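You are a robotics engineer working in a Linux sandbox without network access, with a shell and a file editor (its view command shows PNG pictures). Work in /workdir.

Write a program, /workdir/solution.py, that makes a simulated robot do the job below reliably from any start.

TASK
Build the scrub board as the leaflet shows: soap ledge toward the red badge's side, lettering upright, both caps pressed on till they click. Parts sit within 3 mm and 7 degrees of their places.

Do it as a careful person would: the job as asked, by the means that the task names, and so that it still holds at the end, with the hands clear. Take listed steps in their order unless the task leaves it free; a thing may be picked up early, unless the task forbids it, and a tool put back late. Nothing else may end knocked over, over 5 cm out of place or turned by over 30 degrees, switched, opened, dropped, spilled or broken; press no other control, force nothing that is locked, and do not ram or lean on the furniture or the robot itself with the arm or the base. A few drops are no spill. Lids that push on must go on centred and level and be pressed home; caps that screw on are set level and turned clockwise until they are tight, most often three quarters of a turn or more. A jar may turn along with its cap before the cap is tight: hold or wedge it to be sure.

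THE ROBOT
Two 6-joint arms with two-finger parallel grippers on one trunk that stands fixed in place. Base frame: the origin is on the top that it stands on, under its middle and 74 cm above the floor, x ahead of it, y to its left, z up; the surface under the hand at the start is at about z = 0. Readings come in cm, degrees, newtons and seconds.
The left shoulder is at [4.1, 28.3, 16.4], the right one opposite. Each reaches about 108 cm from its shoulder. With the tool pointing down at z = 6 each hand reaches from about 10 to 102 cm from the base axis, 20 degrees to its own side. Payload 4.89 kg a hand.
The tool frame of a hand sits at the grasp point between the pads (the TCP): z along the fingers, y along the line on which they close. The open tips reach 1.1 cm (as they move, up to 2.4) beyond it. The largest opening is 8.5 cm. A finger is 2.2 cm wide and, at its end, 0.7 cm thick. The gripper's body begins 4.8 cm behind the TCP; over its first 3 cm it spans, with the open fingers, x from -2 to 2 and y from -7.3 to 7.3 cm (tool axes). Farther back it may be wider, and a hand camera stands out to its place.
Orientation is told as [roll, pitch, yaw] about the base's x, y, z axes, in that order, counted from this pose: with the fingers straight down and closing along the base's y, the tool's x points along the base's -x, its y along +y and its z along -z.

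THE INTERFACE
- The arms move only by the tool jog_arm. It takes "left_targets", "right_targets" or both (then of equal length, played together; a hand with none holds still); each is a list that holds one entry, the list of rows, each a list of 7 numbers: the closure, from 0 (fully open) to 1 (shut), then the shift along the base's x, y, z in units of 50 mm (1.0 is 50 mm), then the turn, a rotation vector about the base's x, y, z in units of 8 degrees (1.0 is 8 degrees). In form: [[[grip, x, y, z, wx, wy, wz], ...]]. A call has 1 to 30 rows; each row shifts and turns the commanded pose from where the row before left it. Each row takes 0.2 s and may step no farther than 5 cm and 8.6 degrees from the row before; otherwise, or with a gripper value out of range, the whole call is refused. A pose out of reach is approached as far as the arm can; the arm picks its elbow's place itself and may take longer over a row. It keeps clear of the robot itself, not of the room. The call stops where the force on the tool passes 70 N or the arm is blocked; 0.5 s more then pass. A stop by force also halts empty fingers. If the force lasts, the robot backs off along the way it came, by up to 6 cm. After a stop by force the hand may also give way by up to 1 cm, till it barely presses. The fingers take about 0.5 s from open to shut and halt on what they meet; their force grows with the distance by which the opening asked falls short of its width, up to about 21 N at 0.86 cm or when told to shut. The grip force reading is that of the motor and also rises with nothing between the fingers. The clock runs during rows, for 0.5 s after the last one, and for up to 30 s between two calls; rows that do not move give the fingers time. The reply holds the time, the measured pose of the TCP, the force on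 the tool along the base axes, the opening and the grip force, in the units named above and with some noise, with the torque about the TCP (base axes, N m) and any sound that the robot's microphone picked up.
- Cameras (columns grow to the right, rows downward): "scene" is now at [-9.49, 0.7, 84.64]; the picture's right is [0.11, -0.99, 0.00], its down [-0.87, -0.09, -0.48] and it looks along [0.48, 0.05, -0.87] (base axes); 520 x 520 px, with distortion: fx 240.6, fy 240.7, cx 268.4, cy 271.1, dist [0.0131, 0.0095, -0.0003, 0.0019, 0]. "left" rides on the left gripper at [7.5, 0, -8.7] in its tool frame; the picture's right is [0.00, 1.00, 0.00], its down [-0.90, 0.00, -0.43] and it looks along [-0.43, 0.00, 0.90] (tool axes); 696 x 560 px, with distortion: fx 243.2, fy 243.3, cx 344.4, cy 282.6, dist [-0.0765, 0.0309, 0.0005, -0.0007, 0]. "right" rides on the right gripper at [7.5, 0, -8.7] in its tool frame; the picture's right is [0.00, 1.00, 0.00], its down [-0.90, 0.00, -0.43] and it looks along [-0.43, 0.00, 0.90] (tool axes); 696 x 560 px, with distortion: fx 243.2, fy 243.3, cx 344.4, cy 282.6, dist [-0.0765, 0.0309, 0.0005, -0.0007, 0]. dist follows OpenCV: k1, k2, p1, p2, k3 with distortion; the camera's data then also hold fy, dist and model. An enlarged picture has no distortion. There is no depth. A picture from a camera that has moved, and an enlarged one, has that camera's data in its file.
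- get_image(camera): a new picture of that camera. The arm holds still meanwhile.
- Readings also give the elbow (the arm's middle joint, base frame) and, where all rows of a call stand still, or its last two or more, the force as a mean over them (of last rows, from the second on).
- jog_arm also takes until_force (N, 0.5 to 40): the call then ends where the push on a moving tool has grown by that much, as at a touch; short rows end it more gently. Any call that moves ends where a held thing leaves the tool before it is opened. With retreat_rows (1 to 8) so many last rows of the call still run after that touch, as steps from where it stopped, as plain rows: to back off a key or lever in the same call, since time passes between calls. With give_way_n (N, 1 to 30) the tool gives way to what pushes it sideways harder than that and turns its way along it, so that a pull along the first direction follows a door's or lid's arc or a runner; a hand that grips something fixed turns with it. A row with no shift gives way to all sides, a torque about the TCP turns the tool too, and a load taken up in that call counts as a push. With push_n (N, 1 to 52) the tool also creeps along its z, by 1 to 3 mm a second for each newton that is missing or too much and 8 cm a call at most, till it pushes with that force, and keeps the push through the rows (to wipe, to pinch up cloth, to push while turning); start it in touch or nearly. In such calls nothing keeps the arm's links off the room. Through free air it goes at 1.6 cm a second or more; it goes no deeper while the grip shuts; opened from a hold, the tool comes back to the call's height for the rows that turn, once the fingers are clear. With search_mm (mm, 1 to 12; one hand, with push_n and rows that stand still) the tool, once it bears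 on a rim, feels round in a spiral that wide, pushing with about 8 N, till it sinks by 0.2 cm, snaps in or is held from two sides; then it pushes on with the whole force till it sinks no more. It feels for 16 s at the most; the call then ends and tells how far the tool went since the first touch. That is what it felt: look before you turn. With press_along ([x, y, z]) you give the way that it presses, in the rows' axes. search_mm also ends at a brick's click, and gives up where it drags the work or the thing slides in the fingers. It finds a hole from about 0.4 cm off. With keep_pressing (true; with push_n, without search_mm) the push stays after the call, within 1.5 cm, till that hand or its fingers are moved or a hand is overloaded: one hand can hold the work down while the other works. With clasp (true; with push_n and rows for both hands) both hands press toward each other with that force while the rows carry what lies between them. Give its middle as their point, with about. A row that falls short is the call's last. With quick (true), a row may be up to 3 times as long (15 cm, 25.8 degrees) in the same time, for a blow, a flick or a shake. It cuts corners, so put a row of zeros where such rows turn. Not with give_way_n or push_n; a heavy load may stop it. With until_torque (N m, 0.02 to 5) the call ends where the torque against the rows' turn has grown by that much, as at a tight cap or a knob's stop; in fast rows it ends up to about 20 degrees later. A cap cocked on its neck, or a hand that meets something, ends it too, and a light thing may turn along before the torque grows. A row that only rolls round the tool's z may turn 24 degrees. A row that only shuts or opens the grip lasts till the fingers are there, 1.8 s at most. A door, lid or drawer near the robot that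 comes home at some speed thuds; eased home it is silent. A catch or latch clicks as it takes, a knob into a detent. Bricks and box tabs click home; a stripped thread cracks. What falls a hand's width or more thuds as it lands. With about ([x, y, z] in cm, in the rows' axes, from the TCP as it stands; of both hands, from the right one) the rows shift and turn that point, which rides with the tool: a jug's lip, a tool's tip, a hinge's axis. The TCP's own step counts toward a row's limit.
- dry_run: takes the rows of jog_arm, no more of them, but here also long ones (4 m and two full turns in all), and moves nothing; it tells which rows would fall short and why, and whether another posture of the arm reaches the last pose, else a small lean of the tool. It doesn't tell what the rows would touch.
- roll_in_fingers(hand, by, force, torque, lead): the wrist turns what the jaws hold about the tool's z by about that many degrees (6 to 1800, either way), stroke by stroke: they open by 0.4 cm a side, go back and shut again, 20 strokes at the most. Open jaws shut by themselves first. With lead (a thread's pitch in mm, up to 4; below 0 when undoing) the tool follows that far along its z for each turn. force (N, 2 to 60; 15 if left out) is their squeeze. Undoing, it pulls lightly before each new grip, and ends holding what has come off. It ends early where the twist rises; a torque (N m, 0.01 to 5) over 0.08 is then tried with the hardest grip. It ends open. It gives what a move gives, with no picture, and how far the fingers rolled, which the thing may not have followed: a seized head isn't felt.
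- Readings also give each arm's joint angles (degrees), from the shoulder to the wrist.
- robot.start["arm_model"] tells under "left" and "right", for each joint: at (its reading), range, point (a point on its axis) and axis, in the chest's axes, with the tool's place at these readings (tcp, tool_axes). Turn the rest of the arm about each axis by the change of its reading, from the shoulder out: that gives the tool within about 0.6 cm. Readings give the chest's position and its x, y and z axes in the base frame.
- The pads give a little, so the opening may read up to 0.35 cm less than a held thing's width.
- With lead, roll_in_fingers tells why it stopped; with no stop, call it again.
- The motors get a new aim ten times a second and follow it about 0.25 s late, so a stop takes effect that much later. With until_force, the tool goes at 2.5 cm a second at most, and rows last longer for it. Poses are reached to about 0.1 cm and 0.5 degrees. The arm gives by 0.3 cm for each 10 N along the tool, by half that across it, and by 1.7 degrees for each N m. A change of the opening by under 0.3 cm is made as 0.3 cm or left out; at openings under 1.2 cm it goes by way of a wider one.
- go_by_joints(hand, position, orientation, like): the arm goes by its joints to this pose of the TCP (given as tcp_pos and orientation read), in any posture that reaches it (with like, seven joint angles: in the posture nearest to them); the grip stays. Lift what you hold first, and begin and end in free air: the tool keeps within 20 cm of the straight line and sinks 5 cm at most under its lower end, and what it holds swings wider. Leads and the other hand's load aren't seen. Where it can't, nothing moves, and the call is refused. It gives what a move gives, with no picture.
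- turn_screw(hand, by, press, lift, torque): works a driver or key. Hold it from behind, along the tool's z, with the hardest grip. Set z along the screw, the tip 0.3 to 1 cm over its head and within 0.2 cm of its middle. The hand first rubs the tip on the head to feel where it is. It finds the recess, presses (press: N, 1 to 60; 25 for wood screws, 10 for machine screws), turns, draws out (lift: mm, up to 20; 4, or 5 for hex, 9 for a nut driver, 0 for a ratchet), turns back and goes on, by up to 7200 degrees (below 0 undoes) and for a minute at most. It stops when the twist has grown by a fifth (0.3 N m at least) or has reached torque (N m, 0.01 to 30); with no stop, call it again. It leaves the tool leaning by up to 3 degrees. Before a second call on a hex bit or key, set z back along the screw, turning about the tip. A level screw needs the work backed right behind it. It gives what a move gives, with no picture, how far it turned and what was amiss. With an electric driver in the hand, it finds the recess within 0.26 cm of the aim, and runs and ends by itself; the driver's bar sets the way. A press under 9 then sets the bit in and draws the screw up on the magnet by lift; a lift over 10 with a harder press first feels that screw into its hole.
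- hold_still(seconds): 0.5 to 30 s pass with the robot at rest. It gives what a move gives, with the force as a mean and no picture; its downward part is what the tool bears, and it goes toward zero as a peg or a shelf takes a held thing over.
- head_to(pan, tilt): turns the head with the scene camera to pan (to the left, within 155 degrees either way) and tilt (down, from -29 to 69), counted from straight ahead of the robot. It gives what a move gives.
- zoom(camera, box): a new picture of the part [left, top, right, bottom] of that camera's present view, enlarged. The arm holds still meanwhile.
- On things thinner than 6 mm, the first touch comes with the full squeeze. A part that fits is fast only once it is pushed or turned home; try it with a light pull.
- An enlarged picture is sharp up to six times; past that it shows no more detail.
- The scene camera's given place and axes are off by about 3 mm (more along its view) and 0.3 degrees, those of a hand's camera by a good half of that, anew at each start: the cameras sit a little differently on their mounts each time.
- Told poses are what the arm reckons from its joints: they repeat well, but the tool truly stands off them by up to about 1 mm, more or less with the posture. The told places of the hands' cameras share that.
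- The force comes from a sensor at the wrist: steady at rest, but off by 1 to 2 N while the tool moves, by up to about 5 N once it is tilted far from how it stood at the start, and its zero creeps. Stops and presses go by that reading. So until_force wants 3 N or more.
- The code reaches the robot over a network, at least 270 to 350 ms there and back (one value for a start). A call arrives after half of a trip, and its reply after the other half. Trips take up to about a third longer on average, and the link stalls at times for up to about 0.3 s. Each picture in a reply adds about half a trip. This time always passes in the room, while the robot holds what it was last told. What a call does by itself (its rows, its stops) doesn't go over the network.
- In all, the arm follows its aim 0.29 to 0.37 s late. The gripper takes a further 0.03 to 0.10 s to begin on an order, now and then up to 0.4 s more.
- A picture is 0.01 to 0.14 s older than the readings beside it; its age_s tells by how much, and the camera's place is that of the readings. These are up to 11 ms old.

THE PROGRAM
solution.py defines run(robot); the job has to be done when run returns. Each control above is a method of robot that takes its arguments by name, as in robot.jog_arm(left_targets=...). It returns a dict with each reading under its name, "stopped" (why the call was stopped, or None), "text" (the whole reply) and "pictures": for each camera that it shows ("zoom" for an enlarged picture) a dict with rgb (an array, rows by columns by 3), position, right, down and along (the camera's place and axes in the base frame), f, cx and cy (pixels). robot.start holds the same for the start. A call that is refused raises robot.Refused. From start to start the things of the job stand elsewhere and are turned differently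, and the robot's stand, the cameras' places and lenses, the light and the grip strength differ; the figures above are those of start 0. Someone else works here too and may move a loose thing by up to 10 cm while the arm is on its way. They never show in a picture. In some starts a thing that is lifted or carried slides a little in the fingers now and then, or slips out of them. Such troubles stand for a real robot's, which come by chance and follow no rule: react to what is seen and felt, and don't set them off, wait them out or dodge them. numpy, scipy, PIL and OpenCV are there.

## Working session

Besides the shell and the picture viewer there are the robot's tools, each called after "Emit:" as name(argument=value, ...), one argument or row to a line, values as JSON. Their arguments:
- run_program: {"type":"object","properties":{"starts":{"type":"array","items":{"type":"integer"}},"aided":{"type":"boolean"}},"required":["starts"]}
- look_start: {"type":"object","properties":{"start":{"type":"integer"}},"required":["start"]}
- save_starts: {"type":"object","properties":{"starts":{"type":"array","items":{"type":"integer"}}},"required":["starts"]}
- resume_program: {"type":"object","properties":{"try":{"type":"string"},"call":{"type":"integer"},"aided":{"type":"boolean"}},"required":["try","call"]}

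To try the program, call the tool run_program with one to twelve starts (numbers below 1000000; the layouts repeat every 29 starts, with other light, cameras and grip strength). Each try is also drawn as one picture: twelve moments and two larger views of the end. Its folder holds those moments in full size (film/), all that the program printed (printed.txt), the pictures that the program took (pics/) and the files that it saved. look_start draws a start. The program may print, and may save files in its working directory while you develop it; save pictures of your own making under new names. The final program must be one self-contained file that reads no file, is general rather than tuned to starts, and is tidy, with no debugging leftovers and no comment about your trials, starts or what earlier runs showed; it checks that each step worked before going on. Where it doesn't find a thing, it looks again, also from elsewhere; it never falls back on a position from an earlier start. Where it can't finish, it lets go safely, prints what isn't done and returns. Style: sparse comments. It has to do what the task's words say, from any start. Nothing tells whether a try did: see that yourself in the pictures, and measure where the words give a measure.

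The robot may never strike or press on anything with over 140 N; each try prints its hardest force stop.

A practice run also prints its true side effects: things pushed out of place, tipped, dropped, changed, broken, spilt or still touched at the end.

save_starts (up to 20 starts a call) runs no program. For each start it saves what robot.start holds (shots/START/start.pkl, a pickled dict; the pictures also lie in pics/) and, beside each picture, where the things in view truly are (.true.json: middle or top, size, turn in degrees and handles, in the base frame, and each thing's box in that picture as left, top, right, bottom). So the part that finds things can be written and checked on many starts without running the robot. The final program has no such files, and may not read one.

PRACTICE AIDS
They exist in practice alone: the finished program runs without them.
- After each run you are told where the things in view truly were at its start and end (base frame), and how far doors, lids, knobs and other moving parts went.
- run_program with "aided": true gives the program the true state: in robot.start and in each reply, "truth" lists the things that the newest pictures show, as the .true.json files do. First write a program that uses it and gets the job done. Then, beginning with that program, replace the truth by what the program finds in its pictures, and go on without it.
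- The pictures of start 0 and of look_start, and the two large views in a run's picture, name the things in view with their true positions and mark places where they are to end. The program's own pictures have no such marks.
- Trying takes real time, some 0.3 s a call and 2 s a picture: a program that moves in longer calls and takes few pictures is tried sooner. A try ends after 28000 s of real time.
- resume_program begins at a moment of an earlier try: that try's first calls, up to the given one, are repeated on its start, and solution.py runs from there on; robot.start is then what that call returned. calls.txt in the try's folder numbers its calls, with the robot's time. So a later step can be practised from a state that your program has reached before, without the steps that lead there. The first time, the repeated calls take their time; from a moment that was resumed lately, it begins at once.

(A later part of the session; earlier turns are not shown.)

```bash
cd /workdir && cat src/e_room.py
```

```text
# ---------------------------------------------------------------- planning

Grasp = collections.namedtuple('Grasp', 'T width cost skew firm', defaults=(0, True))
Pick = collections.namedtuple('Pick', 'arm grasp opening cost drag', defaults=(None,))
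BACK_OFF = shift(z=-6)
SKIM = shift(z=1.2)
PITCHES = (0, 10, -10, 20, -20, 30, -30, 42, -42)
CLEARANCES = ((0, 0.7, 2.0), (3, 0.25, 1.3), (8, 0.05, 0.9))  # cost, margin round the hand, play in the fingers
ROOMS = ((0, 9), (30, 5), (70, 2.5))  # cost, free room round a part that is set down
DRAGS = sorted(grid(range(-12, 13, 3), range(-12, 13, 3), (0, 25, -25, 50, -50)),
               key=lambda move: math.hypot(*move / (1, 1, 6)))[1:]  # x, y, yaw
RAKES = ((1.6, 0), (0.9, 0), (0.5, 0), (0, 0.15), (0, 0.45), (0, 0.8))  # depth behind a part, share across its top
ENTRY_GAP = 0.7
WAY_IN = ((-0.25, -ENTRY_GAP, 5), (-0.25, 0.7, 5), (0.08, 0.7, 5), (0.12, 0.9, 0), (0, 1.2, 0))  # out, depth, slant
LONGEST_SLIDE = 9.6
SELF_MARGIN = 4.3
TABLE = Thing('table', pose(), Shape(envelope=[box(-60, 140, -140, 140, -20, 0)]))
MAST = [box(-14, 8.2, -3, 3, 6.5, 12.5), box(-20, 3, -3, 3, 0, 25), box(-20, -1, -3, 3, 25, 70),
        *(box(-x, x, -y, y, 0, 10) for x, y in ((5.6, 3.2), (4.6, 4.6), (3.2, 5.6)))]
WALLS = [box(-0.2, 60, -99, 99, 0, 99), box(-130, 60, -140, -77, 0, 99), box(-130, 60, 80, 140, 0, 99)]
SHELF, LAUNDRY = box(-32.3, 60, -99, 99, 66.5, 99), box(-59, 60, 50, 99, 0, 16)


def fixtures(x, y):
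    """What to keep off: the robot's mast, and the furniture, given the back wall's x and the parts board's y."""
    return Thing('fixtures', pose(), Shape(envelope=[*MAST, *(b + (x, y, 0) for b in (*WALLS, SHELF, LAUNDRY))]))


def sphere_gap(a, b):
    return (np.linalg.norm(a[:, None, :3] - b[:, :3], axis=2) - a[:, None, 3] - b[:, 3]).min()


def lean(T):
    return angle(T[:3, 2], -Z)


def cap_grasps():
    """Grasps by the sides and by the ends. The skewed ones are for dragging a cap that lies against something."""
    skews = (0, 15, -15, 30, -30)
    for yaw, pitch in itertools.product(range(0, 360, 15), range(-180, 180, 15)):
        tilt = math.radians(min(abs(pitch), 180 - abs(pitch), 45))
        depth = min(0.55, (0.9 - 1.1 * math.sin(tilt)) / math.cos(tilt))
        for lift, aside, skew in itertools.product((0, 0.5) if depth > 0.2 else (0,), (0, 0.55, -0.55),
                                                   (0,) if yaw % 180 else skews):
            T = turn(Z, yaw) @ turn(Y, pitch) @ DOWN @ shift(aside, 0, depth - lift - tip_reach(2.2))
            yield Grasp(T, 2.2, abs(pitch) / 10 + 4 * lift + 6 * abs(aside) + abs(skew), skew, not skew)
    for yaw, flip, depth, skew in itertools.product(range(0, 360, 15), (90, -90), (0.5, 0.05), skews):
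        T = turn(Z, yaw) @ turn(X, flip) @ shift(z=depth - tip_reach(2.1))
        yield Grasp(T, 2.1, 14 - depth + abs(skew), skew, not skew)


def bar_grasps(kind):
    for roll, yaw in itertools.product((0, 90, 180, -90), (0, 180)):
        side = turn(X, roll) @ turn(Z, yaw)
        skin = apply(inv(side), SHAPES[kind].skin)
        (end, _, z0), z1 = skin.min(0), skin[:, 2].max()
        y0, y1 = np.percentile(skin[skin[:, 2] > z0 + 0.6, 1], (0, 100))
        offsets = (2.3, 3, 1.6, 0, -2.3, -3, 4.5, -4.5) if roll % 180 == 0 else (-3, 3, -4.5, 4.5, 0)
        offsets += (end + 2, -end - 2, end + 1.1, -end - 1.1)
        lifts = (1.5, 2.6) if z1 - z0 > 3 else (0.45, 1.1, 1.47) if z1 - z0 > 1.95 else (0.32, 0.7, 0.85)
        for (rank, offset), (high, lift), pitch, skew in itertools.product(
                enumerate(offsets), enumerate(lifts), PITCHES, (0, 12, -12)):
            lift += np.sin(np.radians(np.abs([pitch, skew]))) @ (1.1, (y0 - y1) / 2)
            tips = shift(offset, (y0 + y1) / 2, z0 + lift)
            T = side @ tips @ turn(Y, pitch) @ DOWN @ shift(z=-tip_reach(y1 - y0))
            if high < 2 or abs(pitch) < 15:
                cost = rank / 2 + 2.5 * high + abs(pitch) / 7 + abs(skew) / 3
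                yield Grasp(T, y1 - y0, cost, skew, abs(offset) < 4 and high < 2)


@functools.cache
def grasps_of(kind):
    """The ways to hold a part, as tool poses in the part's frame, the handiest first.
    Only a firm grasp, near the middle, keeps the part from swinging down."""
    return sorted(cap_grasps() if kind == 'cap' else bar_grasps(kind), key=lambda g: g.cost)


def firm_grasps(part):
    return [g for g in grasps_of(part.kind) if g.firm]


def handy_grasps(part):
    """The best few of the firm grasps from above; a cap's lean toward its top."""
    reach = 49 if part.kind == 'cap' else 33
    grasps = [g for g in firm_grasps(part)
              if not g.skew and lean(part.T @ g.T) < reach and abs((part.T @ g.T)[2, 1]) < 0.3]
    return [g for g in grasps[:24] if part.kind != 'cap' or g.cost < grasps[0].cost + 1]


def rakes(part, bearing, depth, across):
    """The ways to set the shut fingertips this deep behind a part, or else on its top, as grasps of no width."""
    outline, offsets = (part.shape.edges[:, :3], [0]) if part.kind == 'cap' else (part.shape.skin, (0, 3, -3, 6, -6))
    for offset, pitch, flip in itertools.product(offsets, PITCHES[1::2], (0, 180) if depth else (0, 90, 180, 270)):
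        spot = flat(*part.place + offset * part.T[:3, 0], bearing)
        points = apply(inv(spot) @ part.T, outline)
        ahead, _, heights = points[abs(points[:, 1]) < 1.3].T
        top = ahead[heights > heights.max() - 0.15]
        behind = ahead.min() - 0.25 - depth * math.tan(math.radians(pitch))
        corner = spot @ shift(behind if depth else top.min() + across * np.ptp(top), 0, heights.max() - depth)
        tips = corner @ turn(Y, pitch) @ shift(-0.7 if flip % 180 else -1.1) @ turn(Z, flip)
        yield Grasp(inv(part.T) @ tips @ DOWN @ shift(z=-tip_reach(0)), 0, abs(offset) + pitch / 10)


def grasp_pose(part, grasp):
    """Where the tool closes. With a skew, the pads roll the part into line."""
    return part.T @ turn(X, grasp.skew) @ grasp.T


def same_looks(kind):
    """The turns that leave a part as it was."""
    if kind == 'cap':
        return [turn(Z, a) for a in range(0, 360, 30)]
    return [pose(), turn(Z, 180), turn(X, 180), turn(Y, 180)][:{'ledge': 1, 'panel': 2}.get(kind, 4)]


def entry_height(kind, seat):
    """How far above its seat a part is just clear of the frame."""
    top = DOWEL_TOP if kind in ('rail', 'cap') else POST_TOP
    return top + ENTRY_GAP - seat[2] - SHAPES[kind].bounds[0, 2]


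class Room:
    """What is known of the things on the table, and the free ways between them."""

    def __init__(self, start):
        self.arms = [Arm(name, start) for name in ('left', 'right')]
        self.fixtures = fixtures(69, 3)
        self.board = self.frame = self.leaflet = self.bare = None
        self.loose, self.tried = [], []

    def other(self, arm):
        return self.arms[arm is self.arms[0]]

    def things(self, but=None):
        return [t for t in (self.frame, self.leaflet, *self.loose) if t and t is not but]

    def room_round(self, points, but=None):
        return min(t.gap(points).min() for t in (*self.things(but), self.fixtures))

    def hand(self, T, opening):
        return Thing('hand', T, hand_shape(round(opening, 1)))

    def view(self, arm, T, picture=None, rival=None):
        other, links = self.other(arm), arm.links(T)
        blockers = [Thing('hand', T, Shape(envelope=hand_boxes(arm.opening)[:-1])),
                    self.hand(*(rival or (other.tool, other.opening))), self.fixtures]
        spheres = np.vstack([(arm.spheres if links is None else links)[:WRIST.start],
                             other.links(rival[0]) if rival else other.spheres])
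        told = T @ arm.mount if picture is None else camera_pose(picture)
        return View(picture or arm.picture, told, arm, T, blockers, spheres)

    def is_free(self, arm, T, opening, margin=0.8, but=None, load=None, rival=None, load_margin=-0.2):
        """Whether the arm fits at this pose. The other arm is at the rival's pose and opening, or where it is now."""
        other, links = self.other(arm), arm.links(T)
        rival_links = other.spheres if rival is None else other.links(rival[0])
        if links is None or rival_links is None:
            return False
        if min(sphere_gap(links[WRIST], links[UPPER_ARM]), sphere_gap(links[MOVING], rival_links)) < SELF_MARGIN:
            return False
        hand, spheres = self.hand(T, opening), np.vstack([rival_links, links[UPPER_ARM]])
        if not hand.is_clear_of(spheres[:, :3], spheres[:, 3] + SELF_MARGIN - 0.4):
            return False
        points, centres, radii = apply(T, hand.shape.skin), links[MOVING, :3], links[MOVING, 3]
        if not all(t.is_clear_of(points, 0.08) and t.is_clear_of(centres, radii + 1) for t in (TABLE, self.board) if t):
            return False
        things = [*self.things(but), self.fixtures, self.hand(*(rival or (other.tool, other.opening)))]
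        if not all(t.is_clear_of(points, margin) and t.is_clear_of(centres, radii + margin + 0.5) for t in things):
            return False
        load = load and load.at(T @ load.T)
        return not load or (load.is_clear_of(spheres[:, :3], spheres[:, 3] - 1.5)
                            and all(t.is_clear_of(apply(load.T, load.shape.skin), load_margin) for t in things))

    def climb(self, arm, T, opening, **checks):
        """A free straight way from this pose to the height of travel."""
        for direction in (Z, -T[:3, 2], *(Z + 0.4 * d for d in (X, Y, -Y, -X)), Z + 0.7 * X):
            top = shift(*direction * (TRAVEL_Z - T[2, 3]) / max(direction[2], 0.3)) @ T
            path = straight(T, top, 2.5)
            if all(self.is_free(arm, P, opening, **checks) for P in path):
                return path
        return None

    def way(self, arm, goal, opening, but=None):
        """A free way for the arm and its load to the goal: straight if it is near, else over the things."""
        start, checks = arm.aim, dict(margin=0.25, but=but, load=arm.held)
        path = straight(start, goal, 2.5)
        if len(path) < 7 and all(self.is_free(arm, P, opening, **checks) for P in path):
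            return path
        top = at_height(start, max(start[2, 3], TRAVEL_Z) if arm.held else TRAVEL_Z)
        up = self.climb(arm, start, opening, **checks) or straight(start, top, 2.5)
        down = self.climb(arm, goal, opening, **checks)
        if down is None:
            return None
        levels = [upright_tool(*T[:3, 3], heading(T @ DOWN)) for T in (up[-1], down[-1])]
        wide = [shift(y=12 * arm.side) @ T for T in (up[-1], down[-1])]
        detours = [[], levels, [arm.home], [upright_tool(45, 15 * arm.side, TRAVEL_Z)], wide[:1], wide[1:], wide]
        for room, stops in itertools.product((1.8, -0.2) if arm.held else (0,), detours):
            stops = [up[-1], *stops, down[-1]]
            legs = [arm.route(A, B) for A, B in zip(stops, stops[1:])]
            if None not in legs and all(self.is_free(arm, P, opening, load_margin=room, **checks)
                                        for leg in legs for P in leg):
                return (up if distance(start, up[-1]) > 0.3 else []) + sum(legs, []) + down[-2::-1] + [goal]
        return None

    def parked(self, arm):
        return self.other(arm).home, FULL_OPENING

    def viewpoint(self, arms, points, eye, reach, but=None, yaw=None, rivals=None):
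        """The arm and tool pose with the best sight of the points from within reach of this eye.
        The other arm is parked, or else moves between the rivals' poses."""
        options, steps = [], range(-reach, reach + 1, 6)
        for arm, a, step in itertools.product(arms, range(0, 360, 45), grid(steps, steps, [0])):
            T = upright_tool(0, 0, TRAVEL_Z, a + (yaw or 0))
            T[:2, 3] += (eye + step - (T @ arm.mount)[:3, 3])[:2]
            if arm.links(T) is not None:
                turning = abs(arm.twist(T) - (arm.twist(arm.aim) or 0)) if yaw is None else 8 * min(a, 360 - a)
                options.append((0.012 * np.linalg.norm(step) + turning / 1200 + 0.15 * (arm is not arms[0]), arm, T))
        best = (-9, None, None)
        for cost, arm, T in sorted(options, key=lambda o: o[0]):
            others = rivals or [self.parked(arm)]
            if 1 - cost > best[0] and all(self.is_free(arm, T, FULL_OPENING, rival=rival) for rival in others):
                sight = self.view(arm, T, rival=others[0]).sees(points, self.things(but)).mean()
                if sight - cost > best[0] and (not rivals or self.way(arm, T, arm.opening)):
                    best = sight - cost, arm, T
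        return best[1:]

    def lookout(self, holder, T, seat):
        """Where the other hand sees a part that the holder has over its seat, and stays out of the holder's way."""
        arm, load = self.other(holder), holder.held.at(T @ holder.held.T)
        points = np.vstack([load.corners, apply(self.frame.T, grid([-9, 9], [-1.3, 1.3], [21, 24]))])
        eye = load.place + 28 * unit((arm.base - load.place) * (1, 1, 0))
        depth = min(entry_height(load.kind, seat), 12)
        rivals = [(shift(*step) @ T, holder.opening) for step in (0 * Z, -depth * Z, 2 * unit(eye - load.place))]
        rivals = [r for r in rivals if holder.links(r[0]) is not None]
        return self.viewpoint([arm], points, eye, 12, self.frame, rivals=rivals)[1]

    def seating(self, arm, kind, grip, width, seat, margin=0.15):
        """The part's pose in the frame when seated with this grip, and how far above it the hand has to let go."""
        def is_free(T, height):
            P = shift(*self.frame.T[:3, 2] * height) @ T
            return self.is_free(arm, P, width + 1.6, margin, rival=self.parked(arm))

        options, top = [], entry_height(kind, seat) + 1
        slide = min(LONGEST_SLIDE, top - 3.5) if kind in ('zinc', 'wood') else 0
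        for look in same_looks(kind):
            T = self.frame.T @ shift(*seat) @ look @ grip
            if lean(T) < 44 and arm.links(T) is not None:
                options.append((abs(arm.twist(T)), shift(*seat) @ look, T))
        for _, seated, T in sorted(options, key=lambda o: o[0]):
            if all(is_free(T, height) for height in np.arange(slide, top + 1, 1.0)):
                return seated, min(itertools.takewhile(lambda h: is_free(T, h), np.linspace(slide, 0, 33)))
        return None

    def way_in(self, arm, seated):
        """Dips one end of a slanted part in its groove, shifts it home and levels it, so that the other end fits."""
        flush = shift(z=entry_height(arm.held.kind, seated[:3, 3]) - ENTRY_GAP) @ seated @ inv(arm.held.T)
        for end in np.array([-1, 1]) * (1 if flush[0, 3] > 0 else -1):
            corner = shift(8 * end, 0, POST_TOP)
            stops = [self.frame.T @ shift(out * end, 0, -depth) @ corner @ turn(Y, slant * end) @ inv(corner) @ flush
                     for out, depth, slant in WAY_IN]
            if all(self.is_free(arm, T, arm.opening, 0.1) for T in stops):
                break
        return stops

    def reaches(self, arm, part, grasp, opening, margin):
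        T, checks = grasp_pose(part, grasp), dict(margin=margin, but=part, rival=self.parked(arm))
        return (all(self.is_free(arm, P, opening, **checks) for P in (T, *straight(T, T @ BACK_OFF, 2)))
                and self.climb(arm, T @ BACK_OFF, opening, **checks) is not None)

    def lifts(self, pick, part):
        return self.climb(pick.arm, grasp_pose(part, pick.grasp), pick.grasp.width, margin=0.05, but=part,
                          load=part.at(inv(pick.grasp.T)), rival=self.parked(pick.arm)) is not None

    def times_tried(self, T):
        return sum(np.abs((T - P) * (8, 8, 8, 1)).max() < 2 for P in self.tried)

    def picks(self, part, grasps, clearances=CLEARANCES, wanted=lambda grasp: True):
        """Those of the grasps that an arm can reach: the roomy ones first, then the tight ones."""
        options = []
        for arm, grasp in itertools.product(self.arms, grasps):
            T = grasp_pose(part, grasp)
            level = 0.15 if part.kind == 'cap' else abs((part.T @ grasp.T)[2, 1]) if grasp.skew else 0.6
            if lean(T) < 49 and (abs(T[2, 1]) < level or not grasp.width) and arm.wrist(T[:3, 3], T[:3, 2]):
                cost = grasp.cost + abs(arm.twist(T)) / 200 + 0.6 * (arm.side * part.place[1] < 0)
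                options.append((cost + 2 * self.times_tried(T), arm, grasp))
        options.sort(key=lambda o: o[0])
        for (extra, margin, play), (cost, arm, grasp) in itertools.product(clearances, options):
            if wanted(grasp) and self.reaches(arm, part, grasp, grasp.width + play, margin):
                yield Pick(arm, grasp, grasp.width + play, cost + extra)

    def is_handy(self, part, grasps):
        return any(self.lifts(pick, part) for pick in self.picks(part, grasps, CLEARANCES[:1]))

    def plan_pick(self, part, seat=None):
        """How to pick a part up: if there is one, with a grasp by which it can go straight to its seat."""
        def suits(grasp):
            return seat and min(lean(look @ grasp.T) for look in same_looks(part.kind)[:4]) < 36

        detour = None
        for pick in self.picks(part, firm_grasps(part), wanted=lambda g: not detour or suits(g)):
            if self.lifts(pick, part):
                grasp = pick.grasp
                if not seat or suits(grasp) and self.seating(pick.arm, part.kind, grasp.T, grasp.width, seat, 0.35):
                    return pick
                detour = detour or pick._replace(cost=pick.cost + 30)
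        return detour

    def plan_drag(self, part, grasps, moves=DRAGS, next_grasps=handy_grasps):
        """How to drag a part, with one of the grasps and by one of the moves, to a place where it can be picked up."""
        picks = list(itertools.islice(self.picks(part, grasps), 12))
        roll = max((0, 90, 180, -90), key=lambda roll: (part.T @ turn(X, -roll))[2, 2])
        rest = copy.copy(self)
        rest.loose = [t for t in self.loose if t is not part]
        for (least, most), (x, y, yaw) in itertools.product(((2.5, math.inf), (0.8, 2.5)), moves if picks else ()):
            drag = shift(x, y) @ shift(*part.place) @ turn(Z, yaw) @ shift(*-part.place)
            moved = part.at(drag @ part.T)
            if not least <= rest.room_round(apply(moved.T, part.shape.skin)) < most:
                continue
            pick = next((p for p in picks if self.drags(p, part, drag)), None)
            if part.kind != 'cap':
                moved.T = flat(*moved.T[:3, 3], heading(moved.T)) @ turn(X, roll)
            moved.T = shift(z=BOARD_TOP + 0.1 - moved.corners[:, 2].min()) @ moved.T
            if pick and rest.is_handy(moved, next_grasps(moved)):
                return pick._replace(drag=drag)
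        return None

    def plan_rake(self, part):
        """How to draw out a part that can't be gripped, and how deep the fingertips get behind it.
        Where no rake frees it at once, a short one will do that leaves more room over it."""
        def room(step):
            return self.room_round(body_points(part) + step + 6 * Z, part)

        yaws = range(0, 360, 30) if part.kind == 'cap' else (90, 270)
        for (depth, across), yaw in itertools.product(RAKES, yaws):
            bearing = heading(part.T) + yaw
            ways = list(rakes(part, bearing, depth, across))
            moves = apply(turn(Z, bearing), grid((6, 9, 12, 3.5), [0], [0]))
            pick, short = self.plan_drag(part, ways, moves, firm_grasps), shift(*moves[-1])
            if pick is None and room(0) + 1.5 < min(room(moves[-1]), 7):
                picks = itertools.islice(self.picks(part, ways), 12)
                pick = next((p._replace(drag=short) for p in picks if self.drags(p, part, short)), None)
            if pick:
                return pick, depth
        return None, 0

    def drags(self, pick, part, drag):
        T = (SKIM if pick.grasp.width else pose()) @ grasp_pose(part, pick.grasp)
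        overlap = self.room_round(apply(part.T, part.shape.skin), part)
        checks = dict(margin=0.05, but=part, rival=self.parked(pick.arm), load=part.at(inv(T) @ shift(z=0.2) @ part.T),
                      load_margin=min(overlap, 0) - 0.2)
        return (self.is_free(pick.arm, drag @ T, pick.grasp.width + 1.6, **checks)
                and all(self.is_free(pick.arm, P, pick.grasp.width, **checks) for P in straight(T, drag @ T, 1.0, 5.0)))

    def plan_handover(self, giver, seat):
        """Where the giver holds out its part, and the grasp with which the other hand takes it at right angles."""
        taker, held = self.other(giver), giver.held
        grip = inv(held.T)
        grasps = [g for g in grasps_of(held.kind) if not g.skew and abs(g.T[0, 2]) < 0.01
                  and abs(angle(g.T[:3, 2], grip[:3, 2]) - 90) < 25 and 5 < abs(g.T[0, 3] - grip[0, 3]) < 8]
        direct = [g for g in grasps if self.seating(taker, held.kind, g.T, g.width, seat, 0.35)]
        places = sorted(grid(range(22, 50, 5), range(-24, 25, 6), (14, 22, 30, 36)), key=lambda p: p[2] + abs(p[1]) / 4)
        for grasp, place, yaw in itertools.product((direct or grasps)[:4], places, (0, 25, -25)):
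            both = pose(axes=axes_from(grip[:3, 2] + grasp.T[:3, 2], grip[:3, 2] - grasp.T[:3, 2]))
            P = flat(*place, yaw - 90 * giver.side) @ turn(X, 180) @ inv(both)
            given, taken, opening = P @ grip, P @ grasp.T, grasp.width + 2
            if (all(self.is_free(giver, T, giver.opening + 1.6, 0.5, rival=(taken, grasp.width))
                    for T in (given, given @ BACK_OFF))
                    and all(self.is_free(taker, T, opening, 0.5, rival=(given, giver.opening))
                            for T in (taken, taken @ BACK_OFF))
                    and self.is_free(giver, given, giver.opening, 2, load=held, rival=self.parked(giver))
                    and self.climb(giver, given @ BACK_OFF, giver.opening + 1.6, rival=(taken, grasp.width), margin=0.3)
                    and self.climb(taker, taken @ BACK_OFF, opening, rival=(given, giver.opening), margin=0.3)
                    and self.way(giver, given, giver.opening)):
                return given, grasp
        return None

    def plan_set_down(self, arm):
        """The tool pose that sets the held part on a free spot from which it can be picked up well.
        A cap is set down more upright than it was."""
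        held, grip = arm.held, inv(arm.held.T)
        if held.kind == 'cap':
            pitch = angle(grip[:3, 2], -Z)
            tilt = max(pitch - 45, 0) if pitch < 68 else max(pitch - 45, 90) if pitch < 155 else 180
            rest = turn(grip[:3, 1] * np.sign(np.cross(grip[:3, 2], -Z) @ grip[:3, 1] + 1e-9), tilt)
        else:
            rest = min((turn(X, roll) for roll in (0, 90, 180, -90)), key=lambda R: lean(R @ grip))
        low = min(apply(rest, held.shape.edges[:, :3])[:, 2].min(),
                  apply(rest @ grip, self.hand(grip, arm.opening).shape.skin)[:, 2].min() + 0.1)
        things, handy = [*self.things(), self.fixtures], handy_grasps(held.at(rest))
        spots = grid(np.arange(14, 62, 3), np.arange(-38, 46, 3), [0])
        spots[:, 2] = floor_height(self.board, spots) - low
        remote = np.linalg.norm(spots - (36, 24 * arm.side, 0), axis=1) + 12 * (floor_height(self.board, spots) == 0)
        gaps = np.min([t.gap(spots) for t in things], 0)
        options = sorted((remote[k] + cost, k, room) for cost, room in ROOMS for k in np.flatnonzero(gaps > room))
        for (_, k, room), yaw in itertools.product(options, (0, 90, 180, 270, 45, 135, 225, 315)):
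            part = held.at(flat(*spots[k], heading(self.board.T) + yaw) @ rest)
            T = part.T @ grip
            if (self.is_bare(part) and self.room_round(apply(part.T, held.shape.skin)) > room
                    and self.is_free(arm, shift(z=0.3) @ T, arm.opening + 1.6)
                    and self.is_handy(part, handy) and self.way(arm, shift(z=2) @ T, arm.opening)):
                return T
        return None

    def is_bare(self, part):
        """Whether the part would stand wholly on the flat of the board, or wholly on table seen to be empty."""
        ground = apply(part.T, part.shape.skin) * (1, 1, 0)
        ground = np.vstack([ground + step for step in grid([-1, 1], [-1, 1], [0])])
        heights = floor_height(self.board, ground)
        if heights.any():
            return heights.all() and self.board.is_clear_of(ground + 1.5 * Z, 0.3)
        cells = np.rint((ground - MAP[0, 0])[:, :2] / CELL).astype(int)
        return self.bare[tuple(np.clip(cells, 0, np.array(self.bare.shape) - 1).T)].all()
```

```bash
cd /workdir && sed -n 1,330p src/f_job.py
```

```text
# ---------------------------------------------------------------- the robot

class Setback(Exception):
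    """Something went other than planned; a new look round may put it right."""


TROUBLES = Setback, ArithmeticError, LookupError, ValueError


class Worker(Room):
    """Moves the arms and takes the pictures."""

    def __init__(self, robot):
        super().__init__(robot.start)
        self.robot, self.stopped, self.heard = robot, None, ''

    def call(self, control, **arguments):
        try:
            reply = getattr(self.robot, control)(**arguments)
        except self.robot.Refused as refusal:
            for arm in self.arms:
                arm.aim = arm.tool
            raise Setback(f'the robot refused: {refusal}') from refusal
        for arm in self.arms:
            if arm.name + '_tcp_pos' in reply:
                arm.read(reply)
        self.stopped, self.heard = reply['stopped'], self.heard + str(reply.get('heard', ''))
        for arm in self.arms:
            if arm.held and arm.opening < arm.width - 0.6:
                kind, arm.held, arm.aim = arm.held.kind, None, arm.tool
                raise Setback(f'the {kind} slipped out')
        return reply

    def follow(self, arm, path, **options):
        """Tells whether the hand got to the end of the path."""
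        for first in range(0, len(path), 30):
            rows = []
            for T in path[first:first + 30]:
                rows.append([float(v) for v in (arm.closure, *(T - arm.aim)[:3, 3] / 5, *rotvec(arm.aim, T) / 8)])
                arm.aim = T
            self.call('jog_arm', **{arm.name + '_targets': [rows]}, **options)
            if self.stopped or distance(arm.tool, arm.aim) > 1.5 or 'push_n' in options:
                arm.aim = arm.tool
                return False
        return True

    def move(self, arm, *stops, step=2.0, **options):
        legs = [straight(A, B, step, min(8.0, 8 * step)) for A, B in zip((arm.aim, *stops), stops)]
        return self.follow(arm, sum(legs, []), **options)

    def set_opening(self, arm, opening):
        arm.closure = float(np.clip(1 - opening / FULL_OPENING, 0, 1))
        self.follow(arm, [arm.aim] * 3)

    def go(self, arm, goal, opening=None, but=None):
        """Moves by a free way, with the other arm out of it. An empty hand takes the opening at the top."""
        path = self.way(arm, goal, max(opening or 0, arm.opening), but)
        if path is None and opening is not None and opening < arm.opening - 0.3:
            self.set_opening(arm, opening)
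            path = self.way(arm, goal, opening, but)
        if path is None:
            raise Setback(f'no free way for the {arm.name} arm')
        if opening is not None:
            arm.closure = 1 - opening / FULL_OPENING
        if not self.follow(arm, path):
            raise Setback(f'the {arm.name} arm was stopped: {self.stopped}')
        arm.aim = between(arm.aim, arm.tool, 0.5)

    def rise(self, arm, but=None):
        if arm.aim[2, 3] < TRAVEL_Z - 1:
            path = self.climb(arm, arm.aim, arm.opening, margin=0.0, but=but, load=arm.held)
            self.follow(arm, path or straight(arm.aim, at_height(arm.aim, TRAVEL_Z), 2.5))

    def park(self, arm, alone=False):
        """Takes the arm home; the other one first if that is in its way."""
        if distance(arm.aim, arm.home) > 2:
            if not alone and not self.way(arm, arm.home, arm.opening):
                self.park(self.other(arm), True)
            self.go(arm, arm.home)

    def look(self, arm, points=None):
        """A new view of the hand's camera, enlarged round the points if there are any."""
        if points is not None:
            wide = self.view(arm, arm.tool)
            size, pixels = np.array(wide.rgb.shape[1::-1]), wide.project(points)
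            pixels = np.clip(pixels, 0, size)
            half = size * np.clip((np.ptp(pixels, axis=0) / size).max() * 0.55 + 0.02, 1 / 12, 0.5)
            middle = np.clip((pixels.min(0) + pixels.max(0)) / 2, half, size - half)
            if half[0] < 0.4 * size[0]:
                reply = self.call('zoom', camera=arm.name, box=[int(v) for v in (*middle - half, *middle + half)])
                return self.view(arm, arm.tool, reply['pictures']['zoom'])
        picture = self.call('get_image', camera=arm.name)['pictures'][arm.name]
        return self.view(arm, arm.tool, picture)

    def look_from(self, eye, thing, points, arms=None, yaw=None):
        arms = arms or sorted(self.arms, key=lambda arm: -arm.side * thing.place[1])
        arm, T = self.viewpoint(arms, points, eye, 6, thing, yaw)
        if arm is None:
            arm, T = self.viewpoint(arms, points, eye, 24, thing, yaw)
        if arm:
            self.park(self.other(arm))
        if arm and not self.way(arm, T, arm.opening):
            arm, T = self.viewpoint([arm], points, eye, 24, thing, yaw, [self.parked(arm)])
        if arm is None:
            raise Setback(f'no place from which to see the {thing.kind}')
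        self.go(arm, T)
        return self.look(arm, np.vstack([points + step for step in grid([-1, 1], [-1, 1], [0])]))


# ---------------------------------------------------------------- the job

# Where the hands look round from: x, y toward the arm's own side, yaw.
SURVEYS = [[(47, 30, 0), (47, 8, 0), (24, 8, 0), (28, 26, 0)],
           [(30, 34, 70), (52, 22, -90), (38, 0, 90), (20, 14, -60)],
           [(56, 14, 0), (36, 16, 45), (18, 18, 0), (36, 40, -45)]]
MOST_SETBACKS = 20  # in one step


class Builder(Worker):
    def __init__(self, robot):
        super().__init__(robot)
        self.done = self.surveys = self.setbacks = 0
        self.blanks, self.offered = [], False

    def survey(self):
        """Looks round with both hands, each time from other places, and finds all that is not yet built in."""
        views = []
        for arm in self.arms:
            self.park(self.other(arm))
            for x, y, yaw in SURVEYS[0] + (SURVEYS[1 + self.surveys % 2] if self.surveys else []):
                T = upright_tool(x, y * arm.side, TRAVEL_Z, yaw * arm.side)
                if self.way(arm, T, FULL_OPENING):
                    self.go(arm, T, FULL_OPENING)
                    views.append(self.look(arm))
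            if arm.grey is None:
                arm.grey = table_colour([v for v in views if v.arm is arm])
        self.surveys += 1
        self.locate_fixed_things(views)
        self.locate_parts(views)
        while self.offered and self.done < len(STEPS) and self.lacks(STEPS[self.done][0]):
            if not self.confirm_step(self.arms):
                break

    def lacks(self, kind):
        """Whether fewer loose parts of this kind are known than are still needed."""
        return sum(t.kind == kind for t in self.loose) < sum(k == kind for k, _ in STEPS[self.done:])

    def locate_fixed_things(self, views):
        known = self.board and fit(self.board, (0.3, 0.3, 0.01, 0.01, 0.01, 0.5), views)
        board = known if known and known.score > SURE else best_of(filter(None, (known, find_board(views))))
        if board is None or board.score < 0.3:
            raise Setback('the parts board is not in sight')
        self.board, self.fixtures = board, fixtures(find_wall(views, board), board.place[1])
        frame = self.frame and fit(self.frame, (0.3, 0.3, 0.05, 0.3, 0.3, 1.5), views)
        if frame and frame.score > SURE:
            self.frame = frame
        else:
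            self.frame = None
            self.study_frame(find_frame(frame_shape(self.done), views, board), views)
        leaflet = find_leaflet(views, board)
        if leaflet and leaflet.score > 0.5:
            self.leaflet = leaflet

    def study_frame(self, frame, views):
        """Looks at the frame from both sides, which tells the badge's side and trues up the cameras."""
        if frame is None or frame.score < 0.4:
            raise Setback('the frame is not in sight')
        close = [self.look_from(frame.place + 8 * side * frame.T[:3, 1], frame, frame.corners, [arm],
                                heading(frame.T) + yaw)
                 for arm in self.arms[::-1] for side, yaw in ((1, 0), (-1, 180))]
        adjust([frame, self.board], [(0.2, 0.2, 0.1, 0.5, 0.5, 0.5), (0.2, 0.2, 0.01, 0.01, 0.01, 0.5)],
               views + close, arms=self.arms, shares=(1.5, 1.5, 1, 1, 0.7, 0.5, 0.35, 0.2, 0.1, 0.05, 0))
        for T in sorted((frame.T, frame.T @ turn(Z, 180)), key=lambda T: -T[0, 1]) if frame.score > 0.5 else ():
            badge = apply(T, grid(np.linspace(-2.7, 2.7, 19), [-1.26], [2.1, 2.4, 2.7]))
            view = self.look_from(frame.place - 19 * T[:3, 1], frame, badge)
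            if colour_share('cap', badge, [view], [frame]) > 0.3:
                self.frame = frame.at(T)
                return
        raise Setback('the badge is not in sight')

    def locate_parts(self, views):
        """Finds the loose parts. The doubtful ones get a closer look where too few of a kind are sure,
        and so does the panel while a zinc slat could pass for it."""
        def candidates(kind):
            if kind == 'cap':
                return find_caps(views, fixed, charts) + caps_on(self.frame, views)
            return find_bars(kind, wanted[kind], views, self.board, self.things(), charts, self.blanks)

        self.loose, doubtful = [], []
        fixed, wanted = self.things(), collections.Counter(kind for kind, _ in STEPS[self.done:])
        charts = functools.cache(lambda height: Chart(views, floor_height(self.board, MAP) + height, fixed))
        self.bare = cv2.erode(cv2.blur(charts(1.1).evidence('table'), (3, 3)), np.ones((9, 9))) > 0.6
        for kind in filter(wanted.get, ('cap', 'ledge', 'wood', 'rail', 'panel', 'zinc')):
            found = candidates(kind)
            while kind == 'panel' and wanted['zinc'] and found and found[0].score > SURE and self.rules_out(found[0]):
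                found = candidates(kind)
            self.loose += [t for t in found[:wanted[kind]] if t.score > SURE and self.lacks(kind)]
            doubtful += found
        looks = collections.Counter()
        for part in sorted(doubtful, key=lambda t: -t.score):
            if self.lacks(part.kind) and looks[part.kind] < wanted[part.kind] + 2 and self.has_room_for(part):
                looks[part.kind] += 1
                self.rules_out(part)

    def rules_out(self, part):
        """Whether a close look shows that the part is not there. One that is there gets noted."""
        with contextlib.suppress(Setback):
            return self.inspect(part)[0] is None
        return False

    def has_room_for(self, part, apart=0.5):
        """Whether such a part could lie there: out of the fixed things, and not in another part's place."""
        points = body_points(part)
        return (all(t.gap(points).mean() > apart for t in self.loose)
                and all(t.gap(points).min() > least for t, least in ((self.fixtures, -1.5), (self.leaflet, 0.1)) if t)
                and all(np.linalg.norm((points - arm.base)[:, :2], axis=1).min() > 7 for arm in self.arms))

    def inspect(self, part):
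        """Looks closely at a part from several sides. Gives its new fit, or None if it is not there, and the views."""
        bearings = (0, 120, 240) if part.kind == 'cap' else (90, 270)
        others, swing = self.things(part), heading(part.T) + (0, 0, 30, -30)[self.surveys % 4]
        views = [self.look_from(part.place + apply(turn(Z, swing + a), 13 * X), part, part.corners) for a in bearings]
        if part.kind == 'cap':
            seen = fit_cap(part.place, views, self.board, others)
        else:
            rolls = [roll for *_, some in LIES[part.kind] for roll in some]
            seen = fit_bar(part.kind, *part.place[:2], heading(part.T), rolls, views, self.board, others, True)
        self.loose = [t for t in self.loose if t is not part]
        up = lettering_up(seen, views, others) if part.kind == 'panel' else 1
        if seen.score < (0.35 if part.kind == 'cap' else 0.47) or abs(up) < 0.1 or not self.has_room_for(seen, 0.0):
            self.blanks.append(part)
            return None, views
        seen.T = seen.T if up > 0 else seen.T @ turn(Y, 180)
        self.loose.append(seen)
        return seen, views

    def take(self, arm, part, grasp, opening, views=()):
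        """Closes the hand on a part, after a last look from close by."""
        self.go(arm, grasp_pose(part, grasp) @ BACK_OFF, opening, part)
        view, others = self.look(arm), self.things(part)
        if fit(part, (0.2, 0.2, 0.2, 2, 2, 2), [view], others).score < 0.42:
            raise Setback(f'the {part.kind} is no longer where it was')
        goal = grasp_pose(fit(part, (0.15, 0.15, 0.1, 2, 1, 1), [*views, view], others), grasp)
        self.move(arm, goal @ shift(z=-3.5), step=1.0)
        if not self.move(arm, goal, step=0.4, until_force=5):
            self.follow(arm, [arm.aim @ shift(z=-0.25)])
        if distance(arm.tool, goal) < 0.7:
            self.set_opening(arm, 0)
        narrowest = grasp.width - 0.5 if grasp.firm and self.times_tried(goal) < 2 else 0.5
        if distance(arm.tool, goal) > 0.7 or not narrowest < arm.opening < grasp.width + 0.3:
            self.tried.append(goal)
            self.set_opening(arm, opening)
            self.move(arm, arm.aim @ BACK_OFF, step=1.5)
            raise Setback(f'the grip on the {part.kind} failed')
        arm.held, arm.width = part.at(inv(grasp.T)), min(grasp.width, arm.opening + 0.35)
        self.loose = [t for t in self.loose if t is not part]

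    def check_hold(self, arm, views):
        """Measures how the part sits in the hand."""
        measure, least = (fit_held_cap, 0.46) if arm.held.kind == 'cap' else (fit_held_bar, 0.4)
        seen = measure(arm.load(), arm.tool, views, self.things())
        if seen.score < least:
            raise Setback(f'the {seen.kind} is not seen well in the hand')
        arm.held = seen.at(inv(arm.tool) @ seen.T)

    def release(self, arm):
        self.set_opening(arm, arm.width + 1.6)
        part, arm.held, arm.source = arm.load(), None, None
        return part

    def set_down(self, arm):
        self.park(self.other(arm))
        goal = self.plan_set_down(arm)
        goal = arm.source if goal is None else goal
        if goal is None:
            raise Setback(f'no free spot for the {arm.held.kind}')
        self.go(arm, shift(z=2) @ goal)
        return self.lay_down(arm, goal[2, 3] - 0.1)

    def lay_down(self, arm, lowest):
        self.move(arm, at_height(arm.aim, lowest), step=0.25, until_force=3)
        part = self.release(arm)
        self.loose.append(part)
        self.move(arm, arm.aim @ shift(z=-4), step=1.0)
        self.rise(arm, part)
        return part

    def hand_over(self, giver, seat):
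        taker = self.other(giver)
        self.park(taker)
        plan = self.plan_handover(giver, seat)
        if plan is None:
            return None
        self.go(giver, plan[0])
        view = self.look(giver)
        self.check_hold(giver, [view])
        self.take(taker, giver.load(), plan[1], plan[1].width + 2, [view])
        self.release(giver)
        self.move(giver, giver.aim @ BACK_OFF, step=1.0)
        self.park(giver)
        return taker

    def pick(self, part, seat=None):
        """Picks the part up, if need be after dragging it out. Gives the arm that holds it, or None."""
        for _ in range(3):
            seen, views = self.inspect(part)
            if seen is None:
                raise Setback(f'the {part.kind} is not where it was')
            plan = self.plan_pick(seen, seat) or self.plan_drag(seen, grasps_of(seen.kind))
            if plan is None:
                break
            arm = plan.arm
            self.park(self.other(arm))
            self.take(arm, seen, plan.grasp, plan.opening, views)
            arm.source = arm.aim
            if plan.drag is None:
                self.rise(arm)
                self.check_hold(arm, [self.look(arm)])
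                return arm
            self.move(arm, SKIM @ arm.source, step=0.4)
            self.move(arm, SKIM @ plan.drag @ arm.source, step=0.5, until_force=8)
            part = self.lay_down(arm, arm.source[2, 3] - BOARD_TOP)
        return None

    def rake_out(self, part):
        """Draws a part into the open with the shut fingertips, set behind it or else pressed on it."""
        plan, depth = self.plan_rake(part)
        if plan is None:
```

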